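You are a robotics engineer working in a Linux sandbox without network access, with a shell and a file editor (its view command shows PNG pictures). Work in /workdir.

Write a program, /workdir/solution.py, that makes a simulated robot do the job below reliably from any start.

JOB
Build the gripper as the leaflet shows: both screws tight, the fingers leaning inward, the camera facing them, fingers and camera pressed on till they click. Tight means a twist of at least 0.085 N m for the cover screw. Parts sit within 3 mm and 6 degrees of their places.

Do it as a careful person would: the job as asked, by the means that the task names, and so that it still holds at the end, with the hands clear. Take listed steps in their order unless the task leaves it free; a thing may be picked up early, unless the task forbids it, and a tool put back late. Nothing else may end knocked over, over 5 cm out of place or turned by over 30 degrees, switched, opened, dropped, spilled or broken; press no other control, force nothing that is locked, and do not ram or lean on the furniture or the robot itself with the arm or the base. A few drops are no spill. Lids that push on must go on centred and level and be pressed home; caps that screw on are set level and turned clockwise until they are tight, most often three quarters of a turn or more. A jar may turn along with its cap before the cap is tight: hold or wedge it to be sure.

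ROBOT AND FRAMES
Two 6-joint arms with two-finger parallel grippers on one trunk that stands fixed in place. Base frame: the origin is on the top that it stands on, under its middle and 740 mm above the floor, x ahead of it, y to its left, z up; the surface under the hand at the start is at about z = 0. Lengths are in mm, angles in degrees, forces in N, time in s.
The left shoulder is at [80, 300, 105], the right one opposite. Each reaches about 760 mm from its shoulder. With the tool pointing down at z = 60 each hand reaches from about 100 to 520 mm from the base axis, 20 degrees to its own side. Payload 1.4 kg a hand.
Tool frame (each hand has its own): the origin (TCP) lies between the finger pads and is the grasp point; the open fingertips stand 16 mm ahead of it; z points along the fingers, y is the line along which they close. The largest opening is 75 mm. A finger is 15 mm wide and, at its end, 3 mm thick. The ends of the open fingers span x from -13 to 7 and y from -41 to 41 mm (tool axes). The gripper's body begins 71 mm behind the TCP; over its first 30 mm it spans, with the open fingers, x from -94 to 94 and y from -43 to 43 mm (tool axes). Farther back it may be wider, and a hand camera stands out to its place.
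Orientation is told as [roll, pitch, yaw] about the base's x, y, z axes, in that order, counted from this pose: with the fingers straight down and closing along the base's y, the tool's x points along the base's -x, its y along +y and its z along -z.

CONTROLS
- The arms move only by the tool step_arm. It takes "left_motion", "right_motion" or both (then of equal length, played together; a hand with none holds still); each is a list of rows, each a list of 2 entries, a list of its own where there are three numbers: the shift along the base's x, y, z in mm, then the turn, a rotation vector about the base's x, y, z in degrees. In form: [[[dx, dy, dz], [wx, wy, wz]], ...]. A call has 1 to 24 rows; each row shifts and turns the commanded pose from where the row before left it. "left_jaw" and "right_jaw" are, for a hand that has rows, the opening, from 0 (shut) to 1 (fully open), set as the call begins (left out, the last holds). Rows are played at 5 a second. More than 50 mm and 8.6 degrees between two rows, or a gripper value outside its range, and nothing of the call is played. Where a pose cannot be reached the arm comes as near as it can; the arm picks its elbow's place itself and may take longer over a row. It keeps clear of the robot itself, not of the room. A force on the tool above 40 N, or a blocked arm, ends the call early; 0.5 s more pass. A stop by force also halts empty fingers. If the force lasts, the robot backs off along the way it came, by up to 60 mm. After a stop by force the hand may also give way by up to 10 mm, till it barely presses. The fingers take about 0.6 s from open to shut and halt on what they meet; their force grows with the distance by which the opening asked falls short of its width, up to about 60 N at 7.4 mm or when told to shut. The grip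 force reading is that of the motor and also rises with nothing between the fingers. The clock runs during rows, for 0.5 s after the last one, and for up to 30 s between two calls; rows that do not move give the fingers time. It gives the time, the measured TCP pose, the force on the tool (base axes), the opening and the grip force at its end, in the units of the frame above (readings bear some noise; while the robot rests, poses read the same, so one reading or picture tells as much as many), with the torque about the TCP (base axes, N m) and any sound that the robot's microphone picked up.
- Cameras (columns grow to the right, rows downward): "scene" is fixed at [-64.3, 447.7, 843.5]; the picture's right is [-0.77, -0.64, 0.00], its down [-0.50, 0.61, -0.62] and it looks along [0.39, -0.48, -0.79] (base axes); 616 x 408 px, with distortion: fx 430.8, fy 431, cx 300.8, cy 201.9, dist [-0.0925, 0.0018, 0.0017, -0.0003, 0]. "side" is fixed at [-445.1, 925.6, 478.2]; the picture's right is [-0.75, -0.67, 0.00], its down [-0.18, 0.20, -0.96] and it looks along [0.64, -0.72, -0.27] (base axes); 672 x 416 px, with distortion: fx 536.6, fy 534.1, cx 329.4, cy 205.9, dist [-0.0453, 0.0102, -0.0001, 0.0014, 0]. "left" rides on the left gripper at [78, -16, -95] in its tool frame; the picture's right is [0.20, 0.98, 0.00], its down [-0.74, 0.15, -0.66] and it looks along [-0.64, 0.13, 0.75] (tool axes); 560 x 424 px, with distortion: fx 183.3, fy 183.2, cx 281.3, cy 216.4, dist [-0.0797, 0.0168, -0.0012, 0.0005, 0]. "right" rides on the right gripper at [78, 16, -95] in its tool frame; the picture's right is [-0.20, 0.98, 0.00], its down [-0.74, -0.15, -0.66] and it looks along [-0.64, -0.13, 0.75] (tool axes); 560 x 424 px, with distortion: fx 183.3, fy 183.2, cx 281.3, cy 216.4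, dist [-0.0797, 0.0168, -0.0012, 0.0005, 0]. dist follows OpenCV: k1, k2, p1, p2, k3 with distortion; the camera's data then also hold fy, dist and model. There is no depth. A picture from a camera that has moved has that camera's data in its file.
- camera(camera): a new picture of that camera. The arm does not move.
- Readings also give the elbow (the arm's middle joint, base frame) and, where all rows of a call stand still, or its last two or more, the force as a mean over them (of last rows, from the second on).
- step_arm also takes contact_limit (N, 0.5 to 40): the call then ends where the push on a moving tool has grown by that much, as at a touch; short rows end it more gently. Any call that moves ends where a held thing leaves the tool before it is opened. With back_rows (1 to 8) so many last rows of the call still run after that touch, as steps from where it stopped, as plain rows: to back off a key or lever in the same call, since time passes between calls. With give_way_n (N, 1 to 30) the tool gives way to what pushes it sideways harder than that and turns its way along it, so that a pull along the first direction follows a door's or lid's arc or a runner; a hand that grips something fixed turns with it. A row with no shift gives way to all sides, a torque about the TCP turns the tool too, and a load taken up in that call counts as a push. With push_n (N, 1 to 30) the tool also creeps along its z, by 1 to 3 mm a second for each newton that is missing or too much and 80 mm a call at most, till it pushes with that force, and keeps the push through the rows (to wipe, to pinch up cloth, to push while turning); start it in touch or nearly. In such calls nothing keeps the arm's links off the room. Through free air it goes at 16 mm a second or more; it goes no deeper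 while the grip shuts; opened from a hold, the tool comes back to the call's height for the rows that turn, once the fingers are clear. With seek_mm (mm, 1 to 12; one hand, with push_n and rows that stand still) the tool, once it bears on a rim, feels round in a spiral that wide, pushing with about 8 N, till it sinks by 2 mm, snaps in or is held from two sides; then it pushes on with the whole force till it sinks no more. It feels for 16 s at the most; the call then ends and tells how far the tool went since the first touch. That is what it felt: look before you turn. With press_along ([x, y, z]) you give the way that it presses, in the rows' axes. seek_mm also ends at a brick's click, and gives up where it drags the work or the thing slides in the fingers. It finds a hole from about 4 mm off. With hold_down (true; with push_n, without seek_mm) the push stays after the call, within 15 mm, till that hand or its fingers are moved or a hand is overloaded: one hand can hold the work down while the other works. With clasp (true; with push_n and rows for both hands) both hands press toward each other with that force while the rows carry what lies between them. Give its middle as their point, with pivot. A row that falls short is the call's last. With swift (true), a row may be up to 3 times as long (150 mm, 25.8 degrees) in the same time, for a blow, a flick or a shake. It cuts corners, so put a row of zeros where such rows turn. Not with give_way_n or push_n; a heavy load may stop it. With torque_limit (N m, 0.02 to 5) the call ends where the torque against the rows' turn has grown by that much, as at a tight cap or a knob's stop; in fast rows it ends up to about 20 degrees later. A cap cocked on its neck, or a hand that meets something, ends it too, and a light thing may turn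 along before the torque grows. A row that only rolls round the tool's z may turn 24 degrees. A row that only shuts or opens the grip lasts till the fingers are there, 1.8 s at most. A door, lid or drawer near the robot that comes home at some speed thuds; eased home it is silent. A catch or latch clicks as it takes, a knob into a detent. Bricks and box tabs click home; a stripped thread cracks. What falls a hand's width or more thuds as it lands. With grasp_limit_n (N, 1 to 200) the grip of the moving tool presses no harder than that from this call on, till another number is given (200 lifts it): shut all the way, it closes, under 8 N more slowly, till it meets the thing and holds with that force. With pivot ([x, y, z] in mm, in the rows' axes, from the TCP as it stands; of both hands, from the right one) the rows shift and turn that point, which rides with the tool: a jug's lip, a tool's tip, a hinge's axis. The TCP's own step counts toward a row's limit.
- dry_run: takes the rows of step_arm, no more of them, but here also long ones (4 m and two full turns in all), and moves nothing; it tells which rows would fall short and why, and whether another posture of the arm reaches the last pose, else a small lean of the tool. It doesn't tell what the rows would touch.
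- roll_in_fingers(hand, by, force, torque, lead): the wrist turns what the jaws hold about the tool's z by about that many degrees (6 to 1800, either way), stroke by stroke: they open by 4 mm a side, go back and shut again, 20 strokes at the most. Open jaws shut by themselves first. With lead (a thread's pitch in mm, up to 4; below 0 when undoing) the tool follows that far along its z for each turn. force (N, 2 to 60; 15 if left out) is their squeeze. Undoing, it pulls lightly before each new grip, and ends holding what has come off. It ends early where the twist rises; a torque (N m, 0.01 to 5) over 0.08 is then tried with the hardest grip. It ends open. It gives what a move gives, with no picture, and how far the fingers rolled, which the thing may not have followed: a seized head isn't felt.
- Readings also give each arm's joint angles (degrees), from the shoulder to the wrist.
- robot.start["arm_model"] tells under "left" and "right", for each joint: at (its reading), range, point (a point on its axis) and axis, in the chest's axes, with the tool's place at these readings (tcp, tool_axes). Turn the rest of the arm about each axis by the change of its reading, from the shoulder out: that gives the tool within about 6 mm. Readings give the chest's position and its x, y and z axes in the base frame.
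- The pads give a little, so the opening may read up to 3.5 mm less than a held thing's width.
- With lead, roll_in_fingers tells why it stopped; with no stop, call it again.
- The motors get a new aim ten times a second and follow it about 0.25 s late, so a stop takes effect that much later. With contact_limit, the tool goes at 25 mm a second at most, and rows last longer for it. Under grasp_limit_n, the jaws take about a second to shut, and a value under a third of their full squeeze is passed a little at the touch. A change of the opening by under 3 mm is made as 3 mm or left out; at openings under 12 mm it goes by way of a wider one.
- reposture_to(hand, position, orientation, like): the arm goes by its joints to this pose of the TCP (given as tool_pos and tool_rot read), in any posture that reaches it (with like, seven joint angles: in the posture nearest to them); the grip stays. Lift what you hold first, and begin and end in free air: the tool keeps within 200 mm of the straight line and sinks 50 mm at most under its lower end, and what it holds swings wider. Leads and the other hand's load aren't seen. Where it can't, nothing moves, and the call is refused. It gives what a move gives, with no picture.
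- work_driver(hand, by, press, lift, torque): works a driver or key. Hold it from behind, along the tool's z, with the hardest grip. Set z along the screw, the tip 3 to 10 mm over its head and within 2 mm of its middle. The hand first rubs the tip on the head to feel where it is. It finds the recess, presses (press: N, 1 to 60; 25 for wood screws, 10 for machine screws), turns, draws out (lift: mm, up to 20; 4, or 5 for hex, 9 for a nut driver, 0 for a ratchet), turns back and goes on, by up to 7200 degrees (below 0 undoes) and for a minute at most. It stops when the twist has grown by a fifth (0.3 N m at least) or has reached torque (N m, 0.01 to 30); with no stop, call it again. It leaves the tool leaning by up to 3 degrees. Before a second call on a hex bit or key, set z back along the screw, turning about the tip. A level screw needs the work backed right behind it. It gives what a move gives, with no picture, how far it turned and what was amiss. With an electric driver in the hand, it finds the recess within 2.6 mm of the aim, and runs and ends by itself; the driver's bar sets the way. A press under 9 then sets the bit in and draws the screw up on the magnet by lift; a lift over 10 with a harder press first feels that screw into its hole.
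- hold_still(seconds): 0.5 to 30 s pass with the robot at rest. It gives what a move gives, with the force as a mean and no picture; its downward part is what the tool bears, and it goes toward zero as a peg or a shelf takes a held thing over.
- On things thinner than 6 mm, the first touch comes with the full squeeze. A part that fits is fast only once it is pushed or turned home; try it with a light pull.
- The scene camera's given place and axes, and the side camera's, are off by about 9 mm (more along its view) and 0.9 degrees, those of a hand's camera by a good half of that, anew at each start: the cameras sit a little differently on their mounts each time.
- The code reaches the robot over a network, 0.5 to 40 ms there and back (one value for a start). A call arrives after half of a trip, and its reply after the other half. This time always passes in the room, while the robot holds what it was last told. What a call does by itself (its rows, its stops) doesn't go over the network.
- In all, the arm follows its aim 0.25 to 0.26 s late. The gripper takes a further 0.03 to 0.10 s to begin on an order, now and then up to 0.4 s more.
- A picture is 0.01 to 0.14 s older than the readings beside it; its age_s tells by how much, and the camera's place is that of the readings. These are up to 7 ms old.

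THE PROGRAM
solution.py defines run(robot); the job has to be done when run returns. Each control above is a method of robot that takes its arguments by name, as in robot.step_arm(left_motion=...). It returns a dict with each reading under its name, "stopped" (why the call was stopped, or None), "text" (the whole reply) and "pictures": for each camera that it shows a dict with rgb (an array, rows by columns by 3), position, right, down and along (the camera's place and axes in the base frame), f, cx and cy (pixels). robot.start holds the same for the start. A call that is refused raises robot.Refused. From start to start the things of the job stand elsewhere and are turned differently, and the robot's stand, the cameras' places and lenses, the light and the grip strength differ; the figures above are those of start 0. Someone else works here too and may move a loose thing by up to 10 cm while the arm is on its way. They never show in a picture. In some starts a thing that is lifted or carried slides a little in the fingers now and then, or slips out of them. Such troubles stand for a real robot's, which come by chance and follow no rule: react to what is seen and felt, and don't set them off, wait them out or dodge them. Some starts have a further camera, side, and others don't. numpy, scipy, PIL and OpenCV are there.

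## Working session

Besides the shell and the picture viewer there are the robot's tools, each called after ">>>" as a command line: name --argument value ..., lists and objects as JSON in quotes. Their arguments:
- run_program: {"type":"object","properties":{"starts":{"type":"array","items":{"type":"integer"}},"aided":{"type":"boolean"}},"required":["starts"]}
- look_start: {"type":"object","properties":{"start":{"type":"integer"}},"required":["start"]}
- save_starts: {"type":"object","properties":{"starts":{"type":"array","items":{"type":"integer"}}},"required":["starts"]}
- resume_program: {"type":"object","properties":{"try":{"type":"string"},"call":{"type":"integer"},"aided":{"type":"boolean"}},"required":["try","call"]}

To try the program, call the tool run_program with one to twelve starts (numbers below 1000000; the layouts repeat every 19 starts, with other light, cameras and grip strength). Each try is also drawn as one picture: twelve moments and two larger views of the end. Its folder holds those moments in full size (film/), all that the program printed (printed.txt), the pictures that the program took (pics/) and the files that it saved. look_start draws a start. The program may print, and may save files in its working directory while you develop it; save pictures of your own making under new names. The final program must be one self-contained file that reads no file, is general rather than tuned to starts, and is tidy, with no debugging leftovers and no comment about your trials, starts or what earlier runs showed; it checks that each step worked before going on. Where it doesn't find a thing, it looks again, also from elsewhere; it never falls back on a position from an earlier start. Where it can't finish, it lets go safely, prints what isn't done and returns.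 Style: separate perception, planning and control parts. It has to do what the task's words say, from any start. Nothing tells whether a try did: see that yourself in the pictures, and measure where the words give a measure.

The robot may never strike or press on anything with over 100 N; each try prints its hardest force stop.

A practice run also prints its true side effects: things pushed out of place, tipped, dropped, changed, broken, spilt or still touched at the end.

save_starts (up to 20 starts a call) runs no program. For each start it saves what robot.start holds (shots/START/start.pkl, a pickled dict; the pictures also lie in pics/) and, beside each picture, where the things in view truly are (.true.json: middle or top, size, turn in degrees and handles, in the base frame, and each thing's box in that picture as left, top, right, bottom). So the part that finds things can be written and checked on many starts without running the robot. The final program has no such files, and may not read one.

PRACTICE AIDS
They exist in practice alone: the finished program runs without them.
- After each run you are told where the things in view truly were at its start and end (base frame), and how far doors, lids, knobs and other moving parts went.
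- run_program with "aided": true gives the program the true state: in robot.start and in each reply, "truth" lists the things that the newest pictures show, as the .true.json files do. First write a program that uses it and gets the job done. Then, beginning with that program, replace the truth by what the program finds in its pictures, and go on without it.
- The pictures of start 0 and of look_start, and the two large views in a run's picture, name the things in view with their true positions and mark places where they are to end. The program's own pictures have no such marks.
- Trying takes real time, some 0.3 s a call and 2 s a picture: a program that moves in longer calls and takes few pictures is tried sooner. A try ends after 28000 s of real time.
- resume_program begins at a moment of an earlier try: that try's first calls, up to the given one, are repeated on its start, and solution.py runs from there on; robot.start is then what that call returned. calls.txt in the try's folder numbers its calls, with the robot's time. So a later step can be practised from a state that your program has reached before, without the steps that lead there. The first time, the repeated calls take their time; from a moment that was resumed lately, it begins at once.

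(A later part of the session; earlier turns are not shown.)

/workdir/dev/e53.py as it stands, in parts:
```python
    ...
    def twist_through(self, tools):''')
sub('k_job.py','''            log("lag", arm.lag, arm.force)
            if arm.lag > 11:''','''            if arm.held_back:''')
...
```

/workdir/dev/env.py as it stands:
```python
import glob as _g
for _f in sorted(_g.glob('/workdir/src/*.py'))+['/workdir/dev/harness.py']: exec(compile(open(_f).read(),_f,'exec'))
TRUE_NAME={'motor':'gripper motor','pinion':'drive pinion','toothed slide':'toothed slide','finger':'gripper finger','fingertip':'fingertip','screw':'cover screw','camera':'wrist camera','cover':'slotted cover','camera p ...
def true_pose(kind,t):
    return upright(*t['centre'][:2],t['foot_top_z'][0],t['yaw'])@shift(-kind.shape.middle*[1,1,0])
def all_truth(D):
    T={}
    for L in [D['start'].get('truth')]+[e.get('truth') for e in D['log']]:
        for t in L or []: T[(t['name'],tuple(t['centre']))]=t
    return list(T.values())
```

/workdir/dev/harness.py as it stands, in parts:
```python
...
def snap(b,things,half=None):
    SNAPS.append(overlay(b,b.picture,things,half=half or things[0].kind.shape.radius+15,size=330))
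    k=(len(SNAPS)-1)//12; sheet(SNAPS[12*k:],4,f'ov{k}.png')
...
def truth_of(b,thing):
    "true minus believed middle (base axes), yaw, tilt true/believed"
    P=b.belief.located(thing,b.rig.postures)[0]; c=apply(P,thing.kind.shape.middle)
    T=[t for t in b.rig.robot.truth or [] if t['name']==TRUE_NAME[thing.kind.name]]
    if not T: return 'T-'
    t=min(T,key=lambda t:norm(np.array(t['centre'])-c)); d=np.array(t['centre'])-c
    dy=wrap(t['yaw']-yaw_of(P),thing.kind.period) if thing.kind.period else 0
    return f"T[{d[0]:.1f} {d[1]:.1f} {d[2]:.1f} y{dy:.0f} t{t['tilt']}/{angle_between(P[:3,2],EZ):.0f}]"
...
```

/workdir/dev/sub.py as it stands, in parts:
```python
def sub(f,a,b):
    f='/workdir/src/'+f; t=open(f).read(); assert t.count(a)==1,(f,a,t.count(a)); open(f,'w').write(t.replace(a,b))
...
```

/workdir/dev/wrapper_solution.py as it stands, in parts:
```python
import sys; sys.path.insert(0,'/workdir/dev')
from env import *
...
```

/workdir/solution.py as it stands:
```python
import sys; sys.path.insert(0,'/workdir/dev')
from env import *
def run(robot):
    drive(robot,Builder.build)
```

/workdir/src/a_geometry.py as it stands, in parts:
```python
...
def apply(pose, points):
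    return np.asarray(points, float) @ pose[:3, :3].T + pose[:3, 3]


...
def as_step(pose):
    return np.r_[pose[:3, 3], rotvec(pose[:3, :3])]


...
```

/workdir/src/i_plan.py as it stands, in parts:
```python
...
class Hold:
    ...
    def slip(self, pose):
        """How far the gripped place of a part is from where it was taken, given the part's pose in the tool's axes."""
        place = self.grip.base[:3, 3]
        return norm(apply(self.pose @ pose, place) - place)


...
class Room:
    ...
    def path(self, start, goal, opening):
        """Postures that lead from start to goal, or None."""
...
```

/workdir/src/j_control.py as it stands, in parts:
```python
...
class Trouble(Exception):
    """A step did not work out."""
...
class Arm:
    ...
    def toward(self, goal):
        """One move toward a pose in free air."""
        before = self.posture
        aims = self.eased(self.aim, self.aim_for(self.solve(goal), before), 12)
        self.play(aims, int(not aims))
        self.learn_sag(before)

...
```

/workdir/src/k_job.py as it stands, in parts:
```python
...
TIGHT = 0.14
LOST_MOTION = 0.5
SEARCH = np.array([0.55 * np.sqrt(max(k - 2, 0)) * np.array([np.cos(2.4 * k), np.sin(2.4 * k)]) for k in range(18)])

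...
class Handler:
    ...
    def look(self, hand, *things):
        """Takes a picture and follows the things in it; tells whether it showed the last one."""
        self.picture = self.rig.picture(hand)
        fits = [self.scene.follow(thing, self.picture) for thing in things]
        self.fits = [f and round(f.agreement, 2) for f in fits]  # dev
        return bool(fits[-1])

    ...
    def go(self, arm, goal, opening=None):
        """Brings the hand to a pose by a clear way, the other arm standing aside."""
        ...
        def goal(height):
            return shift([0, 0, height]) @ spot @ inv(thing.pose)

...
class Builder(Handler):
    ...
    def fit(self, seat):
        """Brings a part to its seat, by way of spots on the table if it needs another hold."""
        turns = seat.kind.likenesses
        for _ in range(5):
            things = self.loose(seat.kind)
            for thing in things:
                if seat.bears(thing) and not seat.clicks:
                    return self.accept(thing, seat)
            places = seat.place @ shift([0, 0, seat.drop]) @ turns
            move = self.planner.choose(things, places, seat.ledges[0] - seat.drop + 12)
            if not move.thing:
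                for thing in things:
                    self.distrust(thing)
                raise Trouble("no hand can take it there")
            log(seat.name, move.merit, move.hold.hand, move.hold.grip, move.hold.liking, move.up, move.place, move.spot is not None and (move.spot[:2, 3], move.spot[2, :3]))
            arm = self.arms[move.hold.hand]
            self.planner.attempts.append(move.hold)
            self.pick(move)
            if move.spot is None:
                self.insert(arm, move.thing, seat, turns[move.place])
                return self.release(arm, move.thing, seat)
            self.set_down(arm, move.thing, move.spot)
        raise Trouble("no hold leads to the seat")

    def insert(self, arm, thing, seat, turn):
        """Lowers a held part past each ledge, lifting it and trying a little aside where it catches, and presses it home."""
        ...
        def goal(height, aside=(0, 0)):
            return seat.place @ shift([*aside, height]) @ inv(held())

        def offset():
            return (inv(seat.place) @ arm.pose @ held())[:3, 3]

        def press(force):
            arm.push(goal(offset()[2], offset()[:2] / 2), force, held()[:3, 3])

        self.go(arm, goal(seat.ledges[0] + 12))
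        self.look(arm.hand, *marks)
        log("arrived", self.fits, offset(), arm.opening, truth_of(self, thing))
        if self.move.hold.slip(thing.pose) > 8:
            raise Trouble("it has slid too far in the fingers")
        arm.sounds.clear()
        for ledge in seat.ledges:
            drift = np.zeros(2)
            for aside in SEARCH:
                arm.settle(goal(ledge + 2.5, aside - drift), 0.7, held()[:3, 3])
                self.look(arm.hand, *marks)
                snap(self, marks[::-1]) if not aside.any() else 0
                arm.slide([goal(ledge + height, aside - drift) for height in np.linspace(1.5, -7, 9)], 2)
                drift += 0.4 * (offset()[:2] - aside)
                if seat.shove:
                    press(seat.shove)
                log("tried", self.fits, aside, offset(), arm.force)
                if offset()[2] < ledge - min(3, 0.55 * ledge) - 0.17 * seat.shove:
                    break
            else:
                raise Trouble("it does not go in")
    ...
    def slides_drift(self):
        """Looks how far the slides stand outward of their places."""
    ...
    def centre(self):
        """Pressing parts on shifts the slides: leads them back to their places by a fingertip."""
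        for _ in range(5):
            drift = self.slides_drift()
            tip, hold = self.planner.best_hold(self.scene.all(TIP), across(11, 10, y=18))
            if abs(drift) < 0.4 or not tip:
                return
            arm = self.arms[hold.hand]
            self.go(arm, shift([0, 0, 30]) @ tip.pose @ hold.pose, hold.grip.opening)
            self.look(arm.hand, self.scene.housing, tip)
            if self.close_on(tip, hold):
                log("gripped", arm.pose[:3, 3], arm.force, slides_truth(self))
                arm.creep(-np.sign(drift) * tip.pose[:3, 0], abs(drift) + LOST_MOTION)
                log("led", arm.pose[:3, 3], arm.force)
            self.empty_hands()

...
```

```bash
cd /workdir; cat src/g_scene.py; sed -n 85,135p src/i_plan.py
```

```text
# ----------------------------------------------------------------------------
# Perception: finding and following the things on the table
# ----------------------------------------------------------------------------

CELL = 3.0
TABLE = np.stack(np.meshgrid(np.arange(-150, 720, CELL), np.arange(-620, 620, CELL), indexing="ij"), -1)


def colour_share(pictures, colour, height, masking=()):
    """For each cell of the table at that height, the share of the unmasked views that see that colour there."""
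    votes, total = 0, 0.05
    for picture in pictures:
        points = apply(picture.view, np.dstack([TABLE, np.broadcast_to(height, TABLE.shape[:2])])).astype(np.float32)
        pixels, distance = picture.project(points).astype(np.float32), norm(points, axis=2)
        weight = cv2.remap(picture.clear() * (1 - picture.silhouettes(masking, 1)), pixels, None, cv2.INTER_NEAREST)
        weight = weight * (points[..., 2] > 30) * ramp((inv(picture.view)[2, 3] - height) / distance, 0.25, 0.6)
        weight *= np.minimum(1, (280 / distance) ** 2)
        found, wood = (cv2.remap(picture.colour(c), pixels, None, cv2.INTER_LINEAR) for c in (colour, WOOD))
        votes = votes + weight * found
        total = total + weight * (0.2 + 0.8 * np.minimum(found + wood, 1))
    return (votes / total).astype(np.float32)


def blurred(cells, radius):
    return cv2.GaussianBlur(cells, (0, 0), max(radius / CELL, 0.5))


def turns_of(kind, step):
    return np.arange(0, kind.period, step) if kind.period else [0.0]


@dataclass
class Sighting:
    """A pose that a thing may have, how well the pictures agree with it, and how much of them it explains.

    It is clear if no other pose explains nearly as much.
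    """
    pose: np.ndarray
    merit: float
    evidence: float
    clear: bool = True


AIM_DOUBT = spread(0.5, 0.5, 0.5, 0.3, 0.3, 0.3)


class Scene:
    """What is known of the table, and the ways of learning more from pictures."""

    def __init__(self, start):
        self.belief = Belief(start)
        self.pictures = []

    def all(self, kind):
        return [thing for thing in self.belief.things if thing.kind is kind]

    @property
    def housing(self):
        return self.all(HOUSING)[0]

    def occluders(self, picture, but=None):
        found = picture.own_hand()
        for thing in self.belief.things:
            if thing is not but:
                found.append((thing.kind.shape, self.belief.seen(thing, picture)[0]))
        return found

    def bared(self, eye, points, but=None):
        """Which of the points no thing on the table hides from there."""
        bare = np.ones(len(points), bool)
        for thing in self.belief.things:
            if thing is not but and not thing.hand:
                into = inv(thing.pose)
                bare &= ~thing.kind.shape.hides(apply(into, eye), apply(into, points), 2)
        return bare

    def see_own_hand(self, picture):
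        """Learns how the camera sits on the hand from the fingers that it shows."""
        predict = partial(self.belief.seen_hand, picture.hand)
        expected, slope = predict()
        jaws = Shape.joined([(jaw, shift([0, side * picture.openings[picture.hand] / 2, 0]))
                             for side, jaw in JAWS.items()]).finish(1.5)
        doubt = slope @ self.belief.cov @ slope.T
        starts = [shift([0, 0, depth * np.sqrt(doubt[0, 0] / 25)]) @ expected for depth in (0, -8, 8)]
        fits = [fit_shape(picture, jaws, expected, doubt, [(PALM, start)], start) for start in starts]
        fit = max(filter(None, fits), key=lambda fit: fit.agreement, default=None)
        if fit and fit.agreement > 0.6:
            self.belief.absorb(predict, fit.pose, fit.information, fit.pull)
        self.belief.aim(picture)
        return fit

    def follow(self, thing, picture, start=None):
        """Takes in what a picture tells of a thing, if it shows it about where it should be."""
        self.belief.moved(picture.hand, picture.postures[picture.hand])
        self.belief.aim(picture)
        if thing.hand:
            start = self.notice_slide(thing, picture)
        predict = partial(self.belief.seen, thing, picture)
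        expected, slope = predict()
        fit = fit_shape(picture, thing.kind.shape, expected, slope @ self.belief.cov @ slope.T,
                        self.occluders(picture, thing), start)
        if not fit or fit.quality < 0.95 or (fit.bare < 0.3 and not thing.fitted):
            return None
        if self.belief.surprise(predict, fit.pose, fit.information) > 6:
            return None
        self.belief.absorb(predict, fit.pose, fit.information, fit.pull)
        self.belief.aim(picture)
        return fit

    def seeds(self, kind, pictures, floor, ground=0.0):
        """Places that have this kind's colour and about its size, and around which there is floor."""
        size = kind.shape.high - kind.shape.low
        radius, merit = np.sqrt(size[0] * size[1]) / 2, 0
        masking = [thing for thing in self.belief.things if not thing.hand and kind is not HOUSING
                   and (kind.colour == PALE or thing.kind.colour != PALE)]
        for height in (8, size[2]) if kind is POST else (min(0.6 * size[2], 15) if radius < 25 else 4,):
            share = colour_share(pictures, kind.colour, ground + height, masking)
            merit = np.maximum(merit, blurred(share, 0.55 * radius) - blurred(share, 1.2 * radius + 6))
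        merit *= ramp(blurred(floor, radius + 10), 0.1, 0.3)
        peaks = (merit == cv2.dilate(merit, np.ones((7, 7)))) & (merit > 0.07)
        return TABLE[peaks][np.argsort(-merit[peaks])]

    def views_of(self, point, colour, pictures, count=3):
        """The pictures that show that colour at that point best, from different sides."""
        choices = []
        for picture in pictures:
            seen = apply(picture.view, point)
            pixel = picture.project(seen)
            if picture.shows(seen, 12):
                around = pixel + np.mgrid[-4:5, -4:5].reshape(2, -1).T
                clear, coloured = (sample(image, around).mean() for image in (picture.clear(), picture.colour(colour)))
                shown = clear * min(1, 0.1 + 8 * coloured)
                toward = unit(inv(picture.view)[:3, 3] - point)
                choices.append([shown * ramp(toward[2], 0.2, 0.5) / norm(seen), toward, picture])
        chosen = []
        while len(chosen) < count and choices:
            merit, toward, picture = choices.pop(int(np.argmax([choice[0] for choice in choices])))
            if merit < 1 / 900:
                break
            chosen.append(picture)
            for choice in choices:
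                choice[0] *= 0.6 + 0.4 * ramp(norm(choice[1] - toward), 0, 0.6)
        return chosen

    def guesses(self, kind, poses, reach, views, others):
        """Each of the poses slid over the table to where it suits the views best, the best first."""
        step = max(1.2, reach / 8)
        steps = np.arange(-int(reach / step), int(reach / step) + 1) * step
        grid = np.stack(np.meshgrid(steps, steps, indexing="ij"), -1)
        found = []
        for pose in poses:
            total = 0
            for picture in views:
                outline = Outline(picture, kind.shape, picture.view @ pose, others[picture], most=120)
                moved = np.tensordot(grid, [outline.flow(pose[k, :3]) for k in (0, 1)], 1)
                gap = max(1.3, step * picture.focal[0] / norm(outline.pose[:3, 3]))
                score = outline.colour_score(moved, gap) + (outline.edge_score(moved) if step < 2 else 0)
                total = total + (score + cv2.dilate(score, np.ones((3, 3)))) / 2
            best = np.unravel_index(total.argmax(), total.shape)
            found.append((total[best] / len(views), shift([*grid[best], 0]) @ pose))
        return sorted(found, key=lambda guess: -guess[0])

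    def judge(self, kind, pose, views, others, doubts):
        """Fits a guess to all the views, once for each doubt; gives its merit, its weight of evidence and its new pose."""
        for sigmas in doubts:
            doubt = level_spread(kind, pose, *sigmas)
            fits = {view: fit_shape(view, kind.shape, view.view @ pose, doubt, others[view]) for view in views}
            fits = {view: fit for view, fit in fits.items() if fit}
            information, pull = np.linalg.inv(doubt), np.zeros(6)
            for view, fit in fits.items():
                trust = np.linalg.inv(np.eye(6) / max(fit.merit * fit.bare, 1e-3) + fit.information @ AIM_DOUBT)
                information = information + trust @ fit.information
                pull = pull + trust @ (fit.pull + fit.information @ as_step(inv(view.view @ pose) @ fit.pose))
            pose = pose @ nudge(np.linalg.solve(information, pull))
        if self.intrudes(kind, pose):
            return Sighting(pose, 0, 0)
        merit = sum(fit.merit * fit.bare for fit in fits.values()) / (sum(fit.bare for fit in fits.values()) + 0.3)
        return Sighting(pose, merit, merit * sum(fit.agreement * fit.length for fit in fits.values()) ** 0.4)

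    def identify(self, kind, place, pictures, rests, doubts, count=3):
        """The likeliest pose of such a thing, lying in one of the rests near that place."""
        shape, large = kind.shape, kind.shape.radius > 60
        views = self.views_of(place + min(shape.middle[2], 14) * EZ, kind.colour, pictures, count)
        if not views:
            return Sighting(shift(place), 0, 0)
        others = {picture: self.occluders(picture) for picture in views}
        step = 7.5 if large or kind is PINION else 15
        poses = [upright(*place, turn) @ kind.lying(up) for up in rests
                 for turn in (turns_of(kind, step) if abs(up[2]) > 0.99 else range(0, 360, 15))]
        for reach in (30, 30, 10) if large else (30, 8) if kind is POST else (4 + 0.25 * shape.radius,):
            guesses = self.guesses(kind, poses, reach, views, others)
            poses = [pose for _, pose in guesses[:4 + 4 * len(rests)]]
        chosen = []
        for score, pose in guesses:
            if len(chosen) < 2 + len(rests) and score > max(0.08, 0.6 * guesses[0][0]) and all(
                    kind.unlike(pose, other) > 20 for other in chosen):
                chosen.append(pose)
        found = [self.judge(kind, pose, views, others, doubts) for pose in chosen]
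        best, *rivals = sorted(found, key=lambda sighting: -sighting.evidence) or [Sighting(shift(place), 0, 0)]
        best.clear = not any(rival.evidence > 0.8 * best.evidence and kind.unlike(rival.pose, best.pose) > 20
                             for rival in rivals)
        return best

    def housing_fit(self, view, place):
        """The housing as one picture shows it near that place, however far the arm may err."""
        poses = [upright(*place, 0, turn) for turn in turns_of(HOUSING, 7.5)]
        guesses = self.guesses(HOUSING, poses, 30, [view], {view: view.own_hand()})[:3]
        for aside, (_, pose) in itertools.product([(0, 0), *disc(36, sides=6)], guesses):
            start = view.view @ shift([*aside, 0]) @ pose
            fit = fit_shape(view, HOUSING.shape, start, spread(9, 9, 8, 3, 3, 4), view.own_hand())
            if fit and fit.agreement > 0.78 and fit.score > 0.5:
                return fit
        return None

    def locate_housing(self, hand):
        """Finds the housing in one hand's pictures, which also tells how that arm errs."""
        pictures = [picture for picture in self.pictures if picture.hand == hand]
        seeds = self.seeds(HOUSING, pictures, colour_share(pictures, WOOD, 0))[:3]
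        for seed in [known.pose[:2, 3] for known in self.all(HOUSING)] + list(seeds):
            fits = [(view, self.housing_fit(view, seed)) for view in self.views_of(np.array([*seed, 30]), PALE, pictures, 4)]
            fits = sorted(((view, fit) for view, fit in fits if fit), key=lambda entry: -entry[1].score * entry[1].bare)
            log("housing", hand, [(fit.agreement, fit.score) for _, fit in fits])
            if fits and not self.all(HOUSING):
                pose = inv(fits[0][0].view) @ fits[0][1].pose
                self.belief.add(HOUSING, upright(*pose[:2, 3], 0, yaw_of(pose)), spread(30, 30, 0.05, 0.02, 0.02, 5))
            if any(self.follow(self.housing, view, fit.pose) for view, fit in fits):
                for picture in sorted(pictures, key=lambda picture: norm(apply(picture.view, self.housing.pose[:3, 3]))):
                    self.follow(self.housing, picture)
                for picture in self.pictures:
                    self.belief.aim(picture)
                return True
        return False

    def boxes(self, but=None):
        return Boxes([(thing.pose, *corners) for thing in self.belief.things
                      if not thing.hand and thing is not but for corners in thing.kind.boxes])

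    def taken(self, point, margin=3, but=None):
        """Whether a point lies in a known thing on the table."""
        return self.boxes(but).gap(np.array([[*point, margin]]))[0] < 0

    def intrudes(self, kind, pose):
        """Whether such a thing would lie in a known one of its kind; a screw, in the housing's plate or its bolts."""
        solids = [(thing.pose, *corners) for thing in self.all(kind) if not thing.hand for corners in kind.boxes]
        solids += [(self.housing.pose, *corners) for corners in PLATE if kind is SCREW]
        cores = np.c_[apply(pose, np.mean(kind.boxes, 1)), np.ones(len(kind.boxes))]
        return bool(solids) and Boxes(solids).gap(cores).min() < 0

    def ground(self, places, bearers):
        """The height of what a thing would lie on at each of the places, if those kinds can bear it."""
        height = np.zeros(places.shape[:-1])
        for thing in self.belief.things:
            if thing.kind in bearers and not thing.hand and thing.standing:
                local = (places - thing.pose[:2, 3]) @ thing.pose[:2, :2]
                for low, high in thing.kind.boxes:
                    over = ((local > low[:2]) & (local < high[:2])).all(-1) & (np.prod((high - low)[:2]) > 410)
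                    height = np.where(over, np.maximum(height, thing.pose[2, 3] + high[2]), height)
        return height

    def search(self, kind):
        """Adds the things of this kind that stand on the table or on the housing's plate; gives the places of faint ones."""
        floor = colour_share(self.pictures, WOOD, 0)
        if kind is SCREW:
            floor[norm(TABLE - self.housing.pose[:2, 3], axis=2) < 100] = 1
        seeds = self.seeds(kind, self.pictures, floor)
        places = [place for place in np.c_[seeds, np.minimum(self.ground(seeds, [HOUSING]), 8)]
                  if not self.taken(place + 3 * EZ, 0)]
        doubt = (4, 4, 1, 0.3, 0.3, 4) if kind.shape.radius > 60 else (1.5, 1.5, 1, 0.3, 0.3, 6)
        found = [self.identify(kind, place, self.pictures, [EZ], [doubt]) for place in places[:40 if kind is SCREW else 8]]
        self.debug = [(round(s.merit, 2), s.pose[:2, 3].round().tolist()) for s in found]
        for sighting in sorted(found, key=lambda sighting: -sighting.merit):
            pose = upright(*sighting.pose[:2, 3], 8 * (sighting.pose[2, 3] > 4), yaw_of(sighting.pose))
            if sighting.merit > (0.12 if kind is PINION else 0.2) and len(self.all(kind)) < kind.count and not self.taken(
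                    apply(pose, kind.boxes[0].mean(0)), 0):
                thing = self.belief.add(kind, pose, spread(3, 3, 0.1, 0.1, 0.1, 5))
                thing.clear = sighting.clear
                for picture in self.views_of(apply(pose, kind.boxes[0].mean(0)), kind.colour, self.pictures, 4):
                    self.follow(thing, picture)
        return [sighting.pose[:3, 3] for sighting in sorted(found, key=lambda sighting: -sighting.merit)
                if sighting.merit > 0.12 and not self.taken(apply(sighting.pose, kind.centre), 5)]

    def bearers(self, kind):
        return [HOUSING] + [other for other in (HOLDER, COVER, RACK) if other is not kind]

    def suspects(self, kind, pictures, possible):
        """Where a thing of this kind may lie in any way, the likeliest first, among the possible places."""
        ground = self.ground(TABLE, self.bearers(kind))
        seeds = self.seeds(kind, pictures, np.maximum(colour_share(pictures, WOOD, 0), ground > 0), ground)
        places = [place for place in np.c_[seeds, self.ground(seeds, self.bearers(kind))]
                  if not self.taken(place + 3 * EZ, 0) and possible(place)]
        doubts = [(3, 3, 3, 10, 10, 8), (1.5, 1.5, 1.5, 5, 5, 4)]
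        found = [self.identify(kind, place, pictures, kind.rests, doubts) for place in places[:20 if kind is SCREW else 7]]
        self.debug = [(round(s.merit, 2), s.pose[:3, 3].round().tolist()) for s in sorted(found, key=lambda s: -s.merit)[:4]]
        least = {BLACK: 0.22, DARK: 0.18, PALE: 0.2}.get(kind.colour, 0.04)
        return sorted((sighting for sighting in found if sighting.merit > least), key=lambda sighting: -sighting.merit)

    def recognise(self, kind, pose, pictures):
        """How a thing lies that is thought to have about that pose, by pictures from close by."""
        place = apply(pose, kind.shape.middle)[:2]
        grounds = np.unique(self.ground(place + np.vstack([[0, 0], disc(12, sides=6)]), self.bearers(kind)).round())
        doubts = [(3, 3, 3, 10, 10, 8), (1.5, 1.5, 1.5, 5, 5, 4), (0.7, 0.7, 0.7, 1.5, 1.5, 1.5)]
        best = self.judge(kind, pose, pictures, {picture: self.occluders(picture) for picture in pictures}, doubts)
        for rests in (kind.rests, directions(30)):
            found = [self.identify(kind, np.r_[place, ground], pictures, rests, doubts, len(pictures)) for ground in grounds]
            best = max(best, *found, key=lambda sighting: sighting.evidence)
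            if not 0.1 < best.merit < 0.35:
                break
        return best

    def reconsider(self, thing, pictures):
        """Replaces a thing's pose by what pictures from close by show, if they show such a thing."""
        for picture in pictures:
            self.belief.aim(picture)
        self.belief.things.remove(thing)
        sighting = self.recognise(thing.kind, thing.pose, pictures)
        self.belief.things.append(thing)
        log("recognised", thing.kind.name, sighting.merit, sighting.clear, sighting.pose[2, :3], apply(sighting.pose, thing.kind.shape.middle))
        if sighting.merit < {SCREW: 0.17, PINION: 0.22, POST: 0.25}.get(thing.kind, 0.3):
            return False
        pose = sighting.pose @ thing.kind.alignment(sighting.pose, np.eye(4))
        self.belief.reset(thing, pose, level_spread(thing.kind, pose, 2, 2, 2, 3, 3, 3))
        thing.clear = True
        for picture in pictures:
            self.follow(thing, picture)
        return True

    def notice_slide(self, thing, picture):
        """Gives up what is known of how a held thing sits in the fingers, if it has plainly slid."""
        expected, slope = self.belief.seen(thing, picture)
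        doubt, others = slope @ self.belief.cov @ slope.T, self.occluders(picture, thing)
        into = adjoint(inv(thing.pose) @ shift([0, 0, 8]))
        slide = into @ spread(4, 0.3, 4, 2, 10, 4) @ into.T
        stayed = fit_shape(picture, thing.kind.shape, expected, doubt, others)
        if stayed and stayed.quality < 1.25:
            starts = [expected @ nudge(into @ [0, 0, 0, 0, turn, 0]) for turn in (0, 12, -12)]
            slid = [fit_shape(picture, thing.kind.shape, expected, doubt + slide, others, start) for start in starts]
            slid = max(filter(None, slid), key=lambda fit: fit.quality, default=stayed)
            if slid.quality > max(stayed.quality + 0.15, 1.08):
                log("SLID", stayed.quality, slid.quality, as_step(thing.pose @ inv(expected) @ slid.pose @ inv(thing.pose)))
                self.belief.loosen(thing, slide)
                return slid.pose
        return None

    def find_post(self, pictures):
        """The post stands in the holder, on the side of the key with the red handle."""
        def redness(pose):
            top = apply(pose, [62, 0, 100])
            views = self.views_of(top, RED, pictures)
            return sum(sample(view.colour(RED), view.project(apply(view.view, [top])))[0] for view in views)

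        holder = self.all(HOLDER)[0].pose
        holder = max((holder, holder @ upright(0, 0, 0, 180)), key=redness)
        self.belief.add(KEY, holder @ shift([62, 0, 4]), spread(2, 2, 1, 1, 1, 5))
        post = self.belief.add(POST, holder @ shift([15, 0, 4.3]), spread(2, 2, 0.3, 0.5, 0.5, 2))
        for picture in self.views_of(apply(post.pose, [0, 0, 60]), PALE, pictures):
            self.follow(post, picture)
PAD = np.array([[x, 0, z] for z in np.linspace(15.5, -11, 54)
                for x in np.arange(JAW_FRONT, np.interp(-z, -JAW_PROFILE[:, 0], JAW_PROFILE[:, 1]), -0.5)])
PITCHES = (-42, -35, -28, -20, -10, -4, 2, 10, 20, 30, 38, 45, 52)
GRIPS = {MOTOR: across(16, 11, 24.2, 40), PINION: around(1.6, 7.4, 27.4), RACK: across(13, 13, 12, 10),
         COVER: around(6, 9, 21.9), SCREW: around(12.8, 5, 9.9, 15, (0, 3, -3)),
         FINGER: across(4, 14, 22.1) + across(48.5, 11, 10, 6, at=(-19, 0), firm=False),
         TIP: across(7, 14, 18, 14) + across(14, 7, 18, 14, firm=False),
         POST: across(48, 18, 8, 14) + across(62, 18, 8, 14),
         CAMERA: across(12, 20, x=42) + across(14, 14, y=32, at=(0, -4))}
PINCHES = {MOTOR: [((0, 0, 16), EY, 24.2), ((0, 0, 16), EX, 40), ((0, 0, 36), EX, 6.1), ((0, 0, 36), EY, 6.1)],
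           PINION: [((0, 0, 4.5), None, 27.4), ((0, 0, 4.5), EZ, 8.9)],
           RACK: [((0, 0, 20), EX, 10), ((0, 0, 20), EY, 12), ((0, -7.75, 5), EY, 31.5), ((-23, -19, 5), EX, 62),
                  ((-35, -19, 5), EZ, 9.9), ((-35, -17, 5), EY, 13.5)],
           COVER: [((0, 0, 10), None, 21.9), ((35, 0, 2), EY, 63), ((-35, 0, 2), EY, 63)],
           SCREW: [((0, 0, 15), None, 9.9), ((0, 0, 9), EZ, 18)],
           FINGER: [((0, 0, 10), EY, 22.1), ((0, 0, 10), EX, 20), ((-19, 0, 57), EY, 10, 18), ((-19, 0, 57), EX, 6, 18)],
           TIP: [((0, 0, 13), EX, 14), ((0, 0, 13), EY, 18), ((0, 0, 11.5), EZ, 23)],
           POST: [((0, 0, z), axis, width) for z in (17, 42, 68) for axis, width in ((EX, 14), (EY, 8))],
           CAMERA: [((0, 0, 19), EX, 42), ((0, -4, 20), EY, 32), ((0, 0, 17), EZ, 34)]}


@dataclass(eq=False)
class Hold:
    """Which hand takes a part, and the tool's pose in the part's axes."""
    hand: str
    grip: Grip
    pose: np.ndarray
    liking: float

    def slip(self, pose):
        """How far the gripped place of a part is from where it was taken, given the part's pose in the tool's axes."""
        place = self.grip.base[:3, 3]
        return norm(apply(self.pose @ pose, place) - place)


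def holds_of(grips):
    def liking(grip, pitch):
        return (1 - abs(pitch - 12) / 80) * (1 - abs(grip.lip) / 15) * (1 if grip.firm else 0.8)

    return [Hold(hand, grip, grip.pose(pitch), liking(grip, pitch))
            for grip, pitch, hand in itertools.product(grips, PITCHES, HANDS)]


def approach(kind, up):
    """From how far above its hold a part is first looked at."""
    return max(np.ptp(kind.shape.hull @ up) - GRIPS[kind][0].base[2, 3] * (up[2] > 0.99) + 12, 30)


def uprightness(kind, up):
    """One for a standing part, less for one that a single turn would stand up, still less for any other."""
    if kind.apart(up, EZ) < 8:
```

```bash
cd /workdir; grep -H "SLID" runs/04[2-4]*/log.txt | cut -c1-200; grep -n "def as_step" -A6 src/a_geometry.py; grep -n "def creep" -A14 src/j_control.py; grep -n "def settle" -A22 src/j_control.py
```

```text
runs/042_start4/log.txt:SLID 1.15 1.34 [-1.87 0.23 2.57 -1.77 -2.00 -0.54]
runs/042_start4/log.txt:SLID 0.83 1.12 [-0.68 0.11 1.06 0.10 -2.82 0.47]
runs/042_start6/log.txt:SLID 1.11 1.27 [-1.58 0.43 2.00 -0.88 -1.60 -0.66]
runs/042_start6/log.txt:SLID 0.91 1.29 [2.46 -0.07 0.02 -0.13 -10.59 0.07]
runs/042_start7/log.txt:SLID 0.97 1.12 [-0.74 0.03 -0.69 0.31 0.90 2.22]
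runs/042_start7/log.txt:SLID 1.00 1.17 [-0.49 0.15 0.53 -0.04 -1.24 -0.30]
runs/042_start7/log.txt:SLID 0.98 1.21 [0.06 0.09 1.00 -0.00 -2.44 -0.03]
runs/042_start8/log.txt:SLID 1.03 1.21 [-1.63 -0.08 -2.68 1.01 15.58 0.25]
runs/042_start8/log.txt:SLID 0.93 1.20 [2.09 -0.07 -0.11 0.15 -8.32 -0.26]
runs/043_start13/log.txt:SLID 0.85 1.08 [-2.98 -0.25 4.25 -0.37 -0.39 -0.25]
runs/043_start13/log.txt:SLID 0.84 1.33 [0.84 -0.14 0.09 0.22 7.30 1.26]
runs/043_start7/log.txt:SLID 0.60 1.27 [-1.74 -0.05 -4.00 -0.56 -1.44 1.18]
runs/043_start7/log.txt:SLID 1.01 1.19 [-0.21 0.11 0.74 -0.29 -1.15 -0.72]
runs/043_start7/log.txt:SLID 0.76 1.37 [0.72 -0.04 1.64 -0.00 0.03 -0.39]
runs/043_start7/log.txt:SLID 0.88 1.22 [0.23 -0.16 1.82 0.30 1.97 0.27]
runs/043_start8/log.txt:SLID 0.88 1.26 [-1.96 -0.23 -0.97 -1.60 7.51 5.71]
runs/043_start8/log.txt:SLID 0.97 1.18 [1.84 -0.86 -1.14 -4.80 -2.92 -5.50]
runs/043_start8/log.txt:SLID 0.83 1.11 [-1.22 0.01 2.34 -0.50 4.58 -0.37]
runs/043_start8/log.txt:SLID 0.98 1.14 [-0.24 0.05 1.71 -0.37 1.02 -0.31]
runs/043_start8/log.txt:SLID 0.70 1.17 [5.51 0.43 4.60 8.33 3.70 -4.55]
runs/043_start8/log.txt:SLID 1.19 1.35 [-0.15 -0.25 0.06 1.01 1.53 0.90]
runs/043_start8/log.txt:SLID 0.56 1.27 [0.10 0.20 4.68 1.83 3.02 0.46]
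runs/043_start8/log.txt:SLID 0.74 1.29 [0.51 0.01 6.20 -0.30 1.39 0.28]
runs/044_start1/log.txt:SLID 1.16 1.36 [-1.60 0.22 1.84 -0.49 -1.48 -0.26]
runs/044_start1/log.txt:SLID 0.99 1.16 [0.16 0.00 -0.12 0.34 -1.58 0.64]
runs/044_start1/log.txt:SLID 1.16 1.34 [2.57 1.07 -4.60 2.46 -2.17 2.83]
runs/044_start16/log.txt:SLID 0.70 1.35 [-1.77 -0.11 -0.17 -1.30 0.70 -0.01]
runs/044_start16/log.txt:SLID 0.82 1.18 [-0.05 -0.26 2.40 0.90 2.91 0.91]
runs/044_start2/log.txt:SLID 1.15 1.33 [-1.73 -0.29 2.43 1.10 -1.46 0.58]
runs/044_start2/log.txt:SLID 1.02 1.21 [0.23 -0.19 -0.67 -2.33 10.78 1.04]
runs/044_start2/log.txt:SLID 0.89 1.23 [-2.71 -0.33 -7.27 -2.07 11.10 0.28]
runs/044_start2/log.txt:SLID 0.96 1.12 [-2.83 0.01 1.50 -0.30 7.18 0.46]
runs/044_start2/log.txt:SLID 1.00 1.25 [1.54 -0.22 1.02 -0.09 -10.01 -2.38]
runs/044_start2/log.txt:SLID 0.90 1.14 [-1.88 -0.04 -1.95 0.05 18.23 2.69]
runs/044_start2/log.txt:SLID 1.00 1.17 [2.69 -0.06 1.07 -0.19 -14.38 -1.68]
runs/044_start2/log.txt:SLID 0.85 1.28 [-2.15 0.08 -1.03 0.26 -0.27 -0.19]
runs/044_start9/log.txt:SLID 0.99 1.30 [1.65 0.17 -0.98 0.09 -0.41 0.21]
runs/044_start9/log.txt:SLID 0.79 1.18 [1.76 -0.10 -0.82 0.56 -0.91 -1.37]
runs/044_start9/log.txt:SLID 1.06 1.26 [2.40 -0.15 -4.31 0.53 2.19 -0.02]
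runs/044_start9/log.txt:SLID 1.23 1.38 [-1.23 -0.25 2.66 1.12 -11.82 0.37]
runs/044_start9/log.txt:SLID 0.89 1.39 [1.21 0.06 0.21 0.36 -1.56 -0.14]
65:def as_step(pose):
66-    return np.r_[pose[:3, 3], rotvec(pose[:3, :3])]
67-
68-
69-def turned_about(point, vector):
70-    matrix = rot(vector)
71-    return frame(matrix, point - matrix @ point)
195:    def creep(self, way, distance):
196-        """Moves a short distance that way against a light resistance, bit by bit."""
197-        start = self.pose
198-        for lead in np.arange(0, 4, 0.3):
199-            self.slide([shift((distance + lead) * way) @ start])
200-            log("creep", lead, (self.pose - start)[:3, 3], self.force)
201-            if (self.pose - start)[:3, 3] @ way > distance - 0.15:
202-                break
203-        self.relax()
204-
205-    def twist_through(self, tools):
206-        """Turns what the jaws hold through these poses; tells up to which one, and the torque (N m) against it there."""
207-        stopped = self.slide(tools[1:len(tools) - 4 * self.stiff], 0, torque_limit=0.2)
208-        reached = int(np.argmax((tools[:, :3, :3] * self.pose[:3, :3]).sum((1, 2))))
209-        self.stiff = stopped or self.rig.reading[self.hand + "_moment"][2] > 0.12
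165:    def settle(self, goal, within=1.0, point=(0, 0, 10), tries=6):
166-        """Moves toward a pose again and again, until a point of the tool lies close to where it should."""
167-        for _ in range(tries):
168-            self.toward(goal)
169-            miss = self.miss(goal, point)
170-            if norm(miss[:2]) < within and abs(miss[2]) < max(within, 0.8) and norm(miss[3:]) < 0.6 + 0.3 * within:
171-                return True
172-        return False
173-
174-    def strain(self, force, point, torque=(0, 0, 0)):
175-        """How far the joints' aims must lead them for the tool to exert a force at a point."""
176-        rates = self.true.rates(self.posture, point)
177-        return (np.degrees(rates[:, :3]) @ force / 1000 + rates[:, 3:] @ torque) / self.STIFFNESS
178-
179-    def slide(self, poses, rest=1, **options):
180-        """Leads the tool through poses, one a row, without minding whether it can follow."""
181-        postures, room = self.true.solve(poses, self.posture)
182-        if room.min() < 0:
183-            raise Trouble(f"the {self.hand} arm cannot reach that far")
184-        lead = self.aim_for(postures[-1], self.posture) - postures[-1]
185-        return self.play(list(postures + lead), rest, **options)
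186-
187-    def rise(self, height):
```

```bash
cd /workdir; grep -H "drift" runs/04[3-4]*/log.txt | cut -c1-260; cat dev/sub.py; cat build.py
```

```text
runs/043_start13/log.txt:drift (-1.14,0.46,-1.35,0.29,-1.25,0.16) ((-0.50,-0.50,-0.50),(-3.00))
runs/043_start13/log.txt:drift (-1.00,0.44,-1.20,0.21,-1.05,0.09) ((-0.50,-0.50,-0.50),(-3.00))
runs/043_start13/log.txt:drift (-1.09,0.47,-1.28,0.23,-1.13,0.13) ((-0.50,-0.50,-0.50),(-3.00))
runs/043_start13/log.txt:drift (-1.19,0.63,-1.38,0.39,-1.23,0.31) ((-0.50,-0.50,-0.50),(-3.00))
runs/043_start14/log.txt:drift (1.67,1.45,1.82,1.37,2.37,1.47) ((2.00,2.00,2.00),(6.00))
runs/043_start14/log.txt:drift (0.53,0.96,0.76,0.86,1.28,1.01) ((0.50,1.50,1.50),(5.00))
runs/043_start14/log.txt:drift (0.16,1.09,0.42,0.98,0.85,1.17) ((0.50,0.50,0.50),(4.00))
runs/043_start14/log.txt:drift (-0.73,1.50,-0.48,1.39,-0.08,1.57) ((0.50,0.50,0.50),(3.00))
runs/043_start7/log.txt:drift (-0.69,-1.08,-1.10,-0.94,-1.14,-0.95) ((-1.00,-1.00,-1.00),(-6.00))
runs/043_start7/log.txt:drift (-0.47,-1.08,-0.92,-0.97,-0.84,-0.93) ((-1.00,-1.00,-1.00),(-6.00))
runs/043_start7/log.txt:drift (-0.28,-1.06,-0.75,-1.00,-0.63,-0.96) ((-1.00,-1.00,-1.00),(-6.00))
runs/043_start7/log.txt:drift (-0.34,-0.79,-0.82,-0.74,-0.70,-0.70) ((-1.00,-1.00,-1.00),(-5.00))
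runs/043_start8/log.txt:drift (0.67,1.55,0.73,1.51,0.93,1.49) ((1.00,1.00,1.50),(6.00))
runs/043_start8/log.txt:drift (0.70,1.42,0.75,1.40,1.01,1.37) ((1.00,1.00,1.50),(5.00))
runs/043_start8/log.txt:drift (0.77,1.77,0.81,1.76,1.06,1.73) ((1.50,1.50,1.50),(5.00))
runs/043_start8/log.txt:drift (0.80,1.67,0.83,1.67,1.07,1.62) ((1.50,1.50,1.50),(5.00))
runs/044_start1/log.txt:drift (0.36,1.65,0.47,1.52,0.48,1.72) ((1.00,1.00,1.00),(3.00))
runs/044_start1/log.txt:drift (-0.26,1.49,-0.09,1.34,-0.02,1.61) ((0.50,0.50,0.50),(3.00))
runs/044_start1/log.txt:drift (-1.44,1.32,-1.21,1.13,-1.18,1.42) ((0.00,0.00,0.00),(0.00))
runs/044_start16/log.txt:drift (0.59,1.23,0.74,1.60,0.85,1.96) ((1.50,1.50,1.50),(5.00))
runs/044_start16/log.txt:drift (0.05,1.36,0.19,1.74,0.22,2.05) ((1.00,1.00,1.00),(5.00))
runs/044_start16/log.txt:drift (-0.02,1.46,0.11,1.82,-0.01,2.06) ((1.00,1.00,1.00),(5.00))
runs/044_start16/log.txt:drift (-0.12,1.52,0.01,1.88,-0.11,2.10) ((1.00,1.00,1.00),(4.00))
runs/044_start16/log.txt:drift (-0.18,1.47,-0.05,1.82,-0.17,1.95) ((1.00,1.00,1.00),(4.00))
runs/044_start2/log.txt:drift (0.84,-0.22,0.91,-0.70,0.94,-0.73) ((0.00,0.00,0.00),(-2.00))
runs/044_start9/log.txt:drift (-0.66,0.45,-0.63,0.48,-0.43,0.62) ((-0.50,0.00,0.00),(0.00))
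def sub(f,a,b):
    f='/workdir/src/'+f; t=open(f).read(); assert t.count(a)==1,(f,a,t.count(a)); open(f,'w').write(t.replace(a,b))
def between(f,a,z,b):
    "replace from a up to (not including) z; z=None: to the end"
    f='/workdir/src/'+f; t=open(f).read(); assert t.count(a)==1,(f,a,t.count(a)); i=t.index(a); j=len(t) if z is None else t.index(z,i+len(a)); open(f,'w').write(t[:i]+b+t[j:])
"concatenate src into one file without the development statements"
import glob,re,sys,ast
text=''.join(open(f).read() for f in sorted(glob.glob('/workdir/src/*.py')))
out=[]
for line in text.split('\n'):
    s=line.strip()
    if s.startswith(('log(','snap(','checkpoint(','self.debug')) or s.endswith('# dev'): continue
    out.append(line)
text='\n'.join(out)
ast.parse(text)
open(sys.argv[1] if len(sys.argv)>1 else '/workdir/solution.py','w').write(text)
print(len(out),'lines; longest',max(map(len,out)))
```

```bash
cd /workdir/dev; cat > /tmp/e1.py <<'EOF'
import sys; sys.path.insert(0,'/workdir/dev')
from sub import *
sub('g_scene.py','''            slid = max(filter(None, slid), key=lambda fit: fit.quality, default=stayed)
            if slid.quality > max(stayed.quality + 0.15, 1.08):
''','''
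            def gain(fit):
                return fit.quality - stayed.quality - 0.012 * norm(as_step(inv(stayed.pose) @ fit.pose)[3:])

            slid = max(filter(None, slid), key=gain, default=stayed)
            if gain(slid) > 0.15 and slid.quality > 1.08:
''')
sub('i_plan.py','''        """How far the gripped place of a part is from where it was taken, given the part's pose in the tool's axes."""
        place = self.grip.base[:3, 3]
        return norm(apply(self.pose @ pose, place) - place)
''','''        """How far a part has moved and turned (as mm) since it was taken, given its pose in the tool's axes."""
        moved = as_step(inv(self.grip.base) @ self.pose @ pose @ self.grip.base)
        return np.hypot(norm(moved[:3]), 0.45 * norm(moved[3:]))
''')
sub('k_job.py','''        self.go(arm, goal(seat.ledges[0] + 12))
        self.look(arm.hand, *marks)
        log("arrived", self.fits, offset(), arm.opening, truth_of(self, thing))
        if self.move.hold.slip(thing.pose) > 8:
            raise Trouble("it has slid too far in the fingers")
''','''        def look():
            self.look(arm.hand, *marks)
            log("slip", self.move.hold.slip(thing.pose))
            if self.move.hold.slip(thing.pose) > 9:
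                raise Trouble("it has slid too far in the fingers")

        self.go(arm, goal(seat.ledges[0] + 12))
        look()
        log("arrived", self.fits, offset(), arm.opening, truth_of(self, thing))
''')
sub('k_job.py','''                self.look(arm.hand, *marks)
                snap(self, marks[::-1]) if''','''                look()
                snap(self, marks[::-1]) if''')
sub('k_job.py','LOST_MOTION = 0.5\n','')
sub('k_job.py','''        for _ in range(5):
            drift = self.slides_drift()
            tip, hold''','''        play, drift = 0.7, 0.0
        for _ in range(6):
            before, drift = drift, self.slides_drift()
            play = max(play + 0.6 * np.sign(before * drift), 0.3)
            tip, hold''')
sub('k_job.py','abs(drift) + LOST_MOTION','abs(drift) + play')
sub('j_control.py','''point=(0, 0, 10), tries=6):''','''point=(0, 0, 10)):''')
sub('j_control.py','''        for _ in range(tries):
            self.toward(goal)''','''        for _ in range(6):
            self.toward(goal)''')
EOF
python /tmp/e1.py; cd /workdir; grep -n "tries" src/*.py; grep -h "lifted\|arrived" runs/044_start2/log.txt | head -50 | cut -c1-200
```

```text
src/k_job.py:346:        raise Hopeless(f"all tries to {name} have failed")
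lifted [0.90 -0.47 0.07 -0.82 -1.55 -0.64] (0.88) 23.10 T[-1.0 -0.9 -0.1 y1 t1/1]
arrived (0.92,0.78) [-0.75 -1.23 37.95] 23.10 T[-1.5 -0.8 -0.3 y0 t2/1]
lifted [0.00 -0.00 0.44 -0.10 0.08 0.32] (0.80) 25.80 T[-0.7 1.9 -2.5 y0 t1/0]
arrived (0.95,0.73,0.76) [-0.68 -0.73 24.78] 25.80 T[0.3 -0.3 -1.4 y-1 t0/0]
lifted [-0.07 -0.36 0.46 -0.01 0.01 -0.03] (0.96) 9.00 T[-0.3 0.2 0.2 y-0 t0/0]
arrived (0.96,0.94) [0.17 -0.16 24.22] 9.00 T[-0.8 0.3 -0.2 y-0 t0/0]
lifted [0.04 -0.09 -0.56 -0.00 0.05 0.04] (0.82) 10.80 T[-1.3 1.6 -0.5 y0 t0/0]
arrived (0.93,0.89) [-0.19 -0.67 21.47] 10.80 T[-1.1 0.6 -0.5 y0 t0/0]
lifted [-0.28 0.21 0.57 0.01 -0.25 0.03] (0.88) 20.70 T[-1.9 -0.5 -1.1 y-0 t0/0]
arrived (0.92,0.87) [-2.58 1.38 27.01] 20.70 T[-1.1 -0.1 -0.6 y-0 t1/1]
lifted [0.17 0.22 0.70 0.07 -0.05 0.26] (0.74) 8.40 T[-1.1 -0.8 0.5 y0 t0/0]
arrived (0.95,0.69) [-1.64 -1.68 16.64] 8.40 T[-1.1 0.8 0.8 y0 t0/0]
lifted [-0.00 -0.36 -0.25 0.13 0.04 0.46] (0.84) 8.40 T[-0.5 0.3 0.1 y0 t2/0]
arrived (0.95,0.85) [-1.70 -2.88 16.73] 8.40 T[0.1 0.8 -0.3 y0 t1/0]
lifted [0.61 0.18 0.18 -0.04 -0.11 0.39] (0.71) 17.40 T[-0.5 0.8 -0.5 y0 t81/76]
lifted [-0.62 -0.60 -1.00 -2.06 1.55 -0.32] (0.66) 8.40 T[-0.5 -1.0 -0.1 y0 t78/76]
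arrived (None,0.67) [0.91 -1.13 18.18] 8.40 T[-0.7 0.5 -1.7 y0 t2/1]
lifted [-0.24 0.48 -0.39 0.24 0.10 -0.19] (0.62) 8.40 T[-2.3 1.4 -1.3 y0 t78/78]
arrived (None,0.66) [0.65 -0.24 16.62] 8.40 T[0.5 0.1 -3.2 y0 t1/1]
lifted [-0.21 0.34 -0.39 0.21 0.08 -0.25] (0.73) 8.40 T[-2.0 1.1 -0.4 y0 t79/78]
arrived (None,0.67) [1.27 -0.49 16.80] 8.40 T[0.8 -0.3 -3.4 y0 t2/0]
lifted [1.42 -0.09 0.63 0.04 -0.11 0.05] (0.62) 21.30 T[0.8 1.2 -0.1 y0 t0/0]
arrived (0.92,0.72,0.61) [3.17 0.73 24.31] 21.30 T[-0.7 0.5 -0.1 y0 t1/1]
lifted [0.45 0.05 0.27 -0.06 -0.00 -0.01] (0.58) 21.30 T[0.2 0.3 -0.1 y-0 t0/0]
arrived (0.94,0.64,0.67) [0.74 2.00 21.96] 21.30 T[-0.8 0.6 0.6 y-0 t1/0]
lifted [-0.18 0.16 0.04 -0.07 0.02 -0.01] (0.84) 12.30 T[-1.6 -0.4 -0.3 y-0 t0/0]
arrived (0.96,0.79,0.90) [-1.43 -0.92 23.58] 12.30 T[0.0 -0.3 0.0 y-0 t1/1]
lifted [-0.03 0.15 -0.10 0.03 0.18 -0.01] (0.82) 16.20 T[-0.2 -0.8 0.5 y-1 t0/0]
arrived (0.92,0.73,0.82) [-0.62 0.71 24.38] 16.20 T[-0.5 0.2 0.8 y-1 t1/1]
lifted [-0.04 0.09 0.18 -0.10 0.03 -0.02] (0.75) 12.90 T[-1.6 2.1 -0.7 y1 t0/0]
arrived (None,0.71) [0.94 -2.42 30.32] 12.90 T[-1.3 0.4 -0.1 y1 t0/0]
lifted [2.21 -0.13 1.31 -0.31 -0.25 -0.12] (0.81) 30.90 T[-1.3 0.5 -1.3 y0 t1/1]
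arrived (None,0.89,0.85) [-0.91 0.60 17.96] 30.90 T[-0.5 1.6 -1.0 y-0 t1/1]
```

```bash
cd /workdir; python build.py; python dev/lint.py solution.py; awk 'length>125' solution.py; cp solution.py keep/v3.py; nproc; grep -n "dev\b\|log(\|snap(\|truth" solution.py | head; head -40 solution.py
```

```text
2741 lines; longest 125
unused def run 2732
2
664:            logs = np.log(smooth + 10)
"""Builds the gripper of the leaflet with two soft arms and their hand cameras.

Parts of the program: models (geometry, shapes, parts, arms), perception, planning, control, the job.
Lengths are in mm and angles in degrees unless a name says otherwise.
"""
import copy
import itertools
from dataclasses import dataclass
from functools import cached_property, partial

import cv2
import numpy as np
from scipy import ndimage
from scipy.spatial import ConvexHull
from scipy.spatial.transform import Rotation

# ----------------------------------------------------------------------------
# Geometry
# ----------------------------------------------------------------------------

EX, EY, EZ = np.eye(3)
TOOL_DOWN = np.diag([-1.0, 1.0, -1.0])
norm = np.linalg.norm


def rot(vector):
    """Rotation matrix of a rotation vector."""
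    return cv2.Rodrigues(np.radians(np.asarray(vector, float)))[0]


def rotvec(matrix):
    return Rotation.from_matrix(matrix).as_rotvec(degrees=True)


def frame(rotation=None, place=None):
    pose = np.eye(4)
    if rotation is not None:
        pose[:3, :3] = rotation
    if place is not None:
        pose[:3, 3] = place
```

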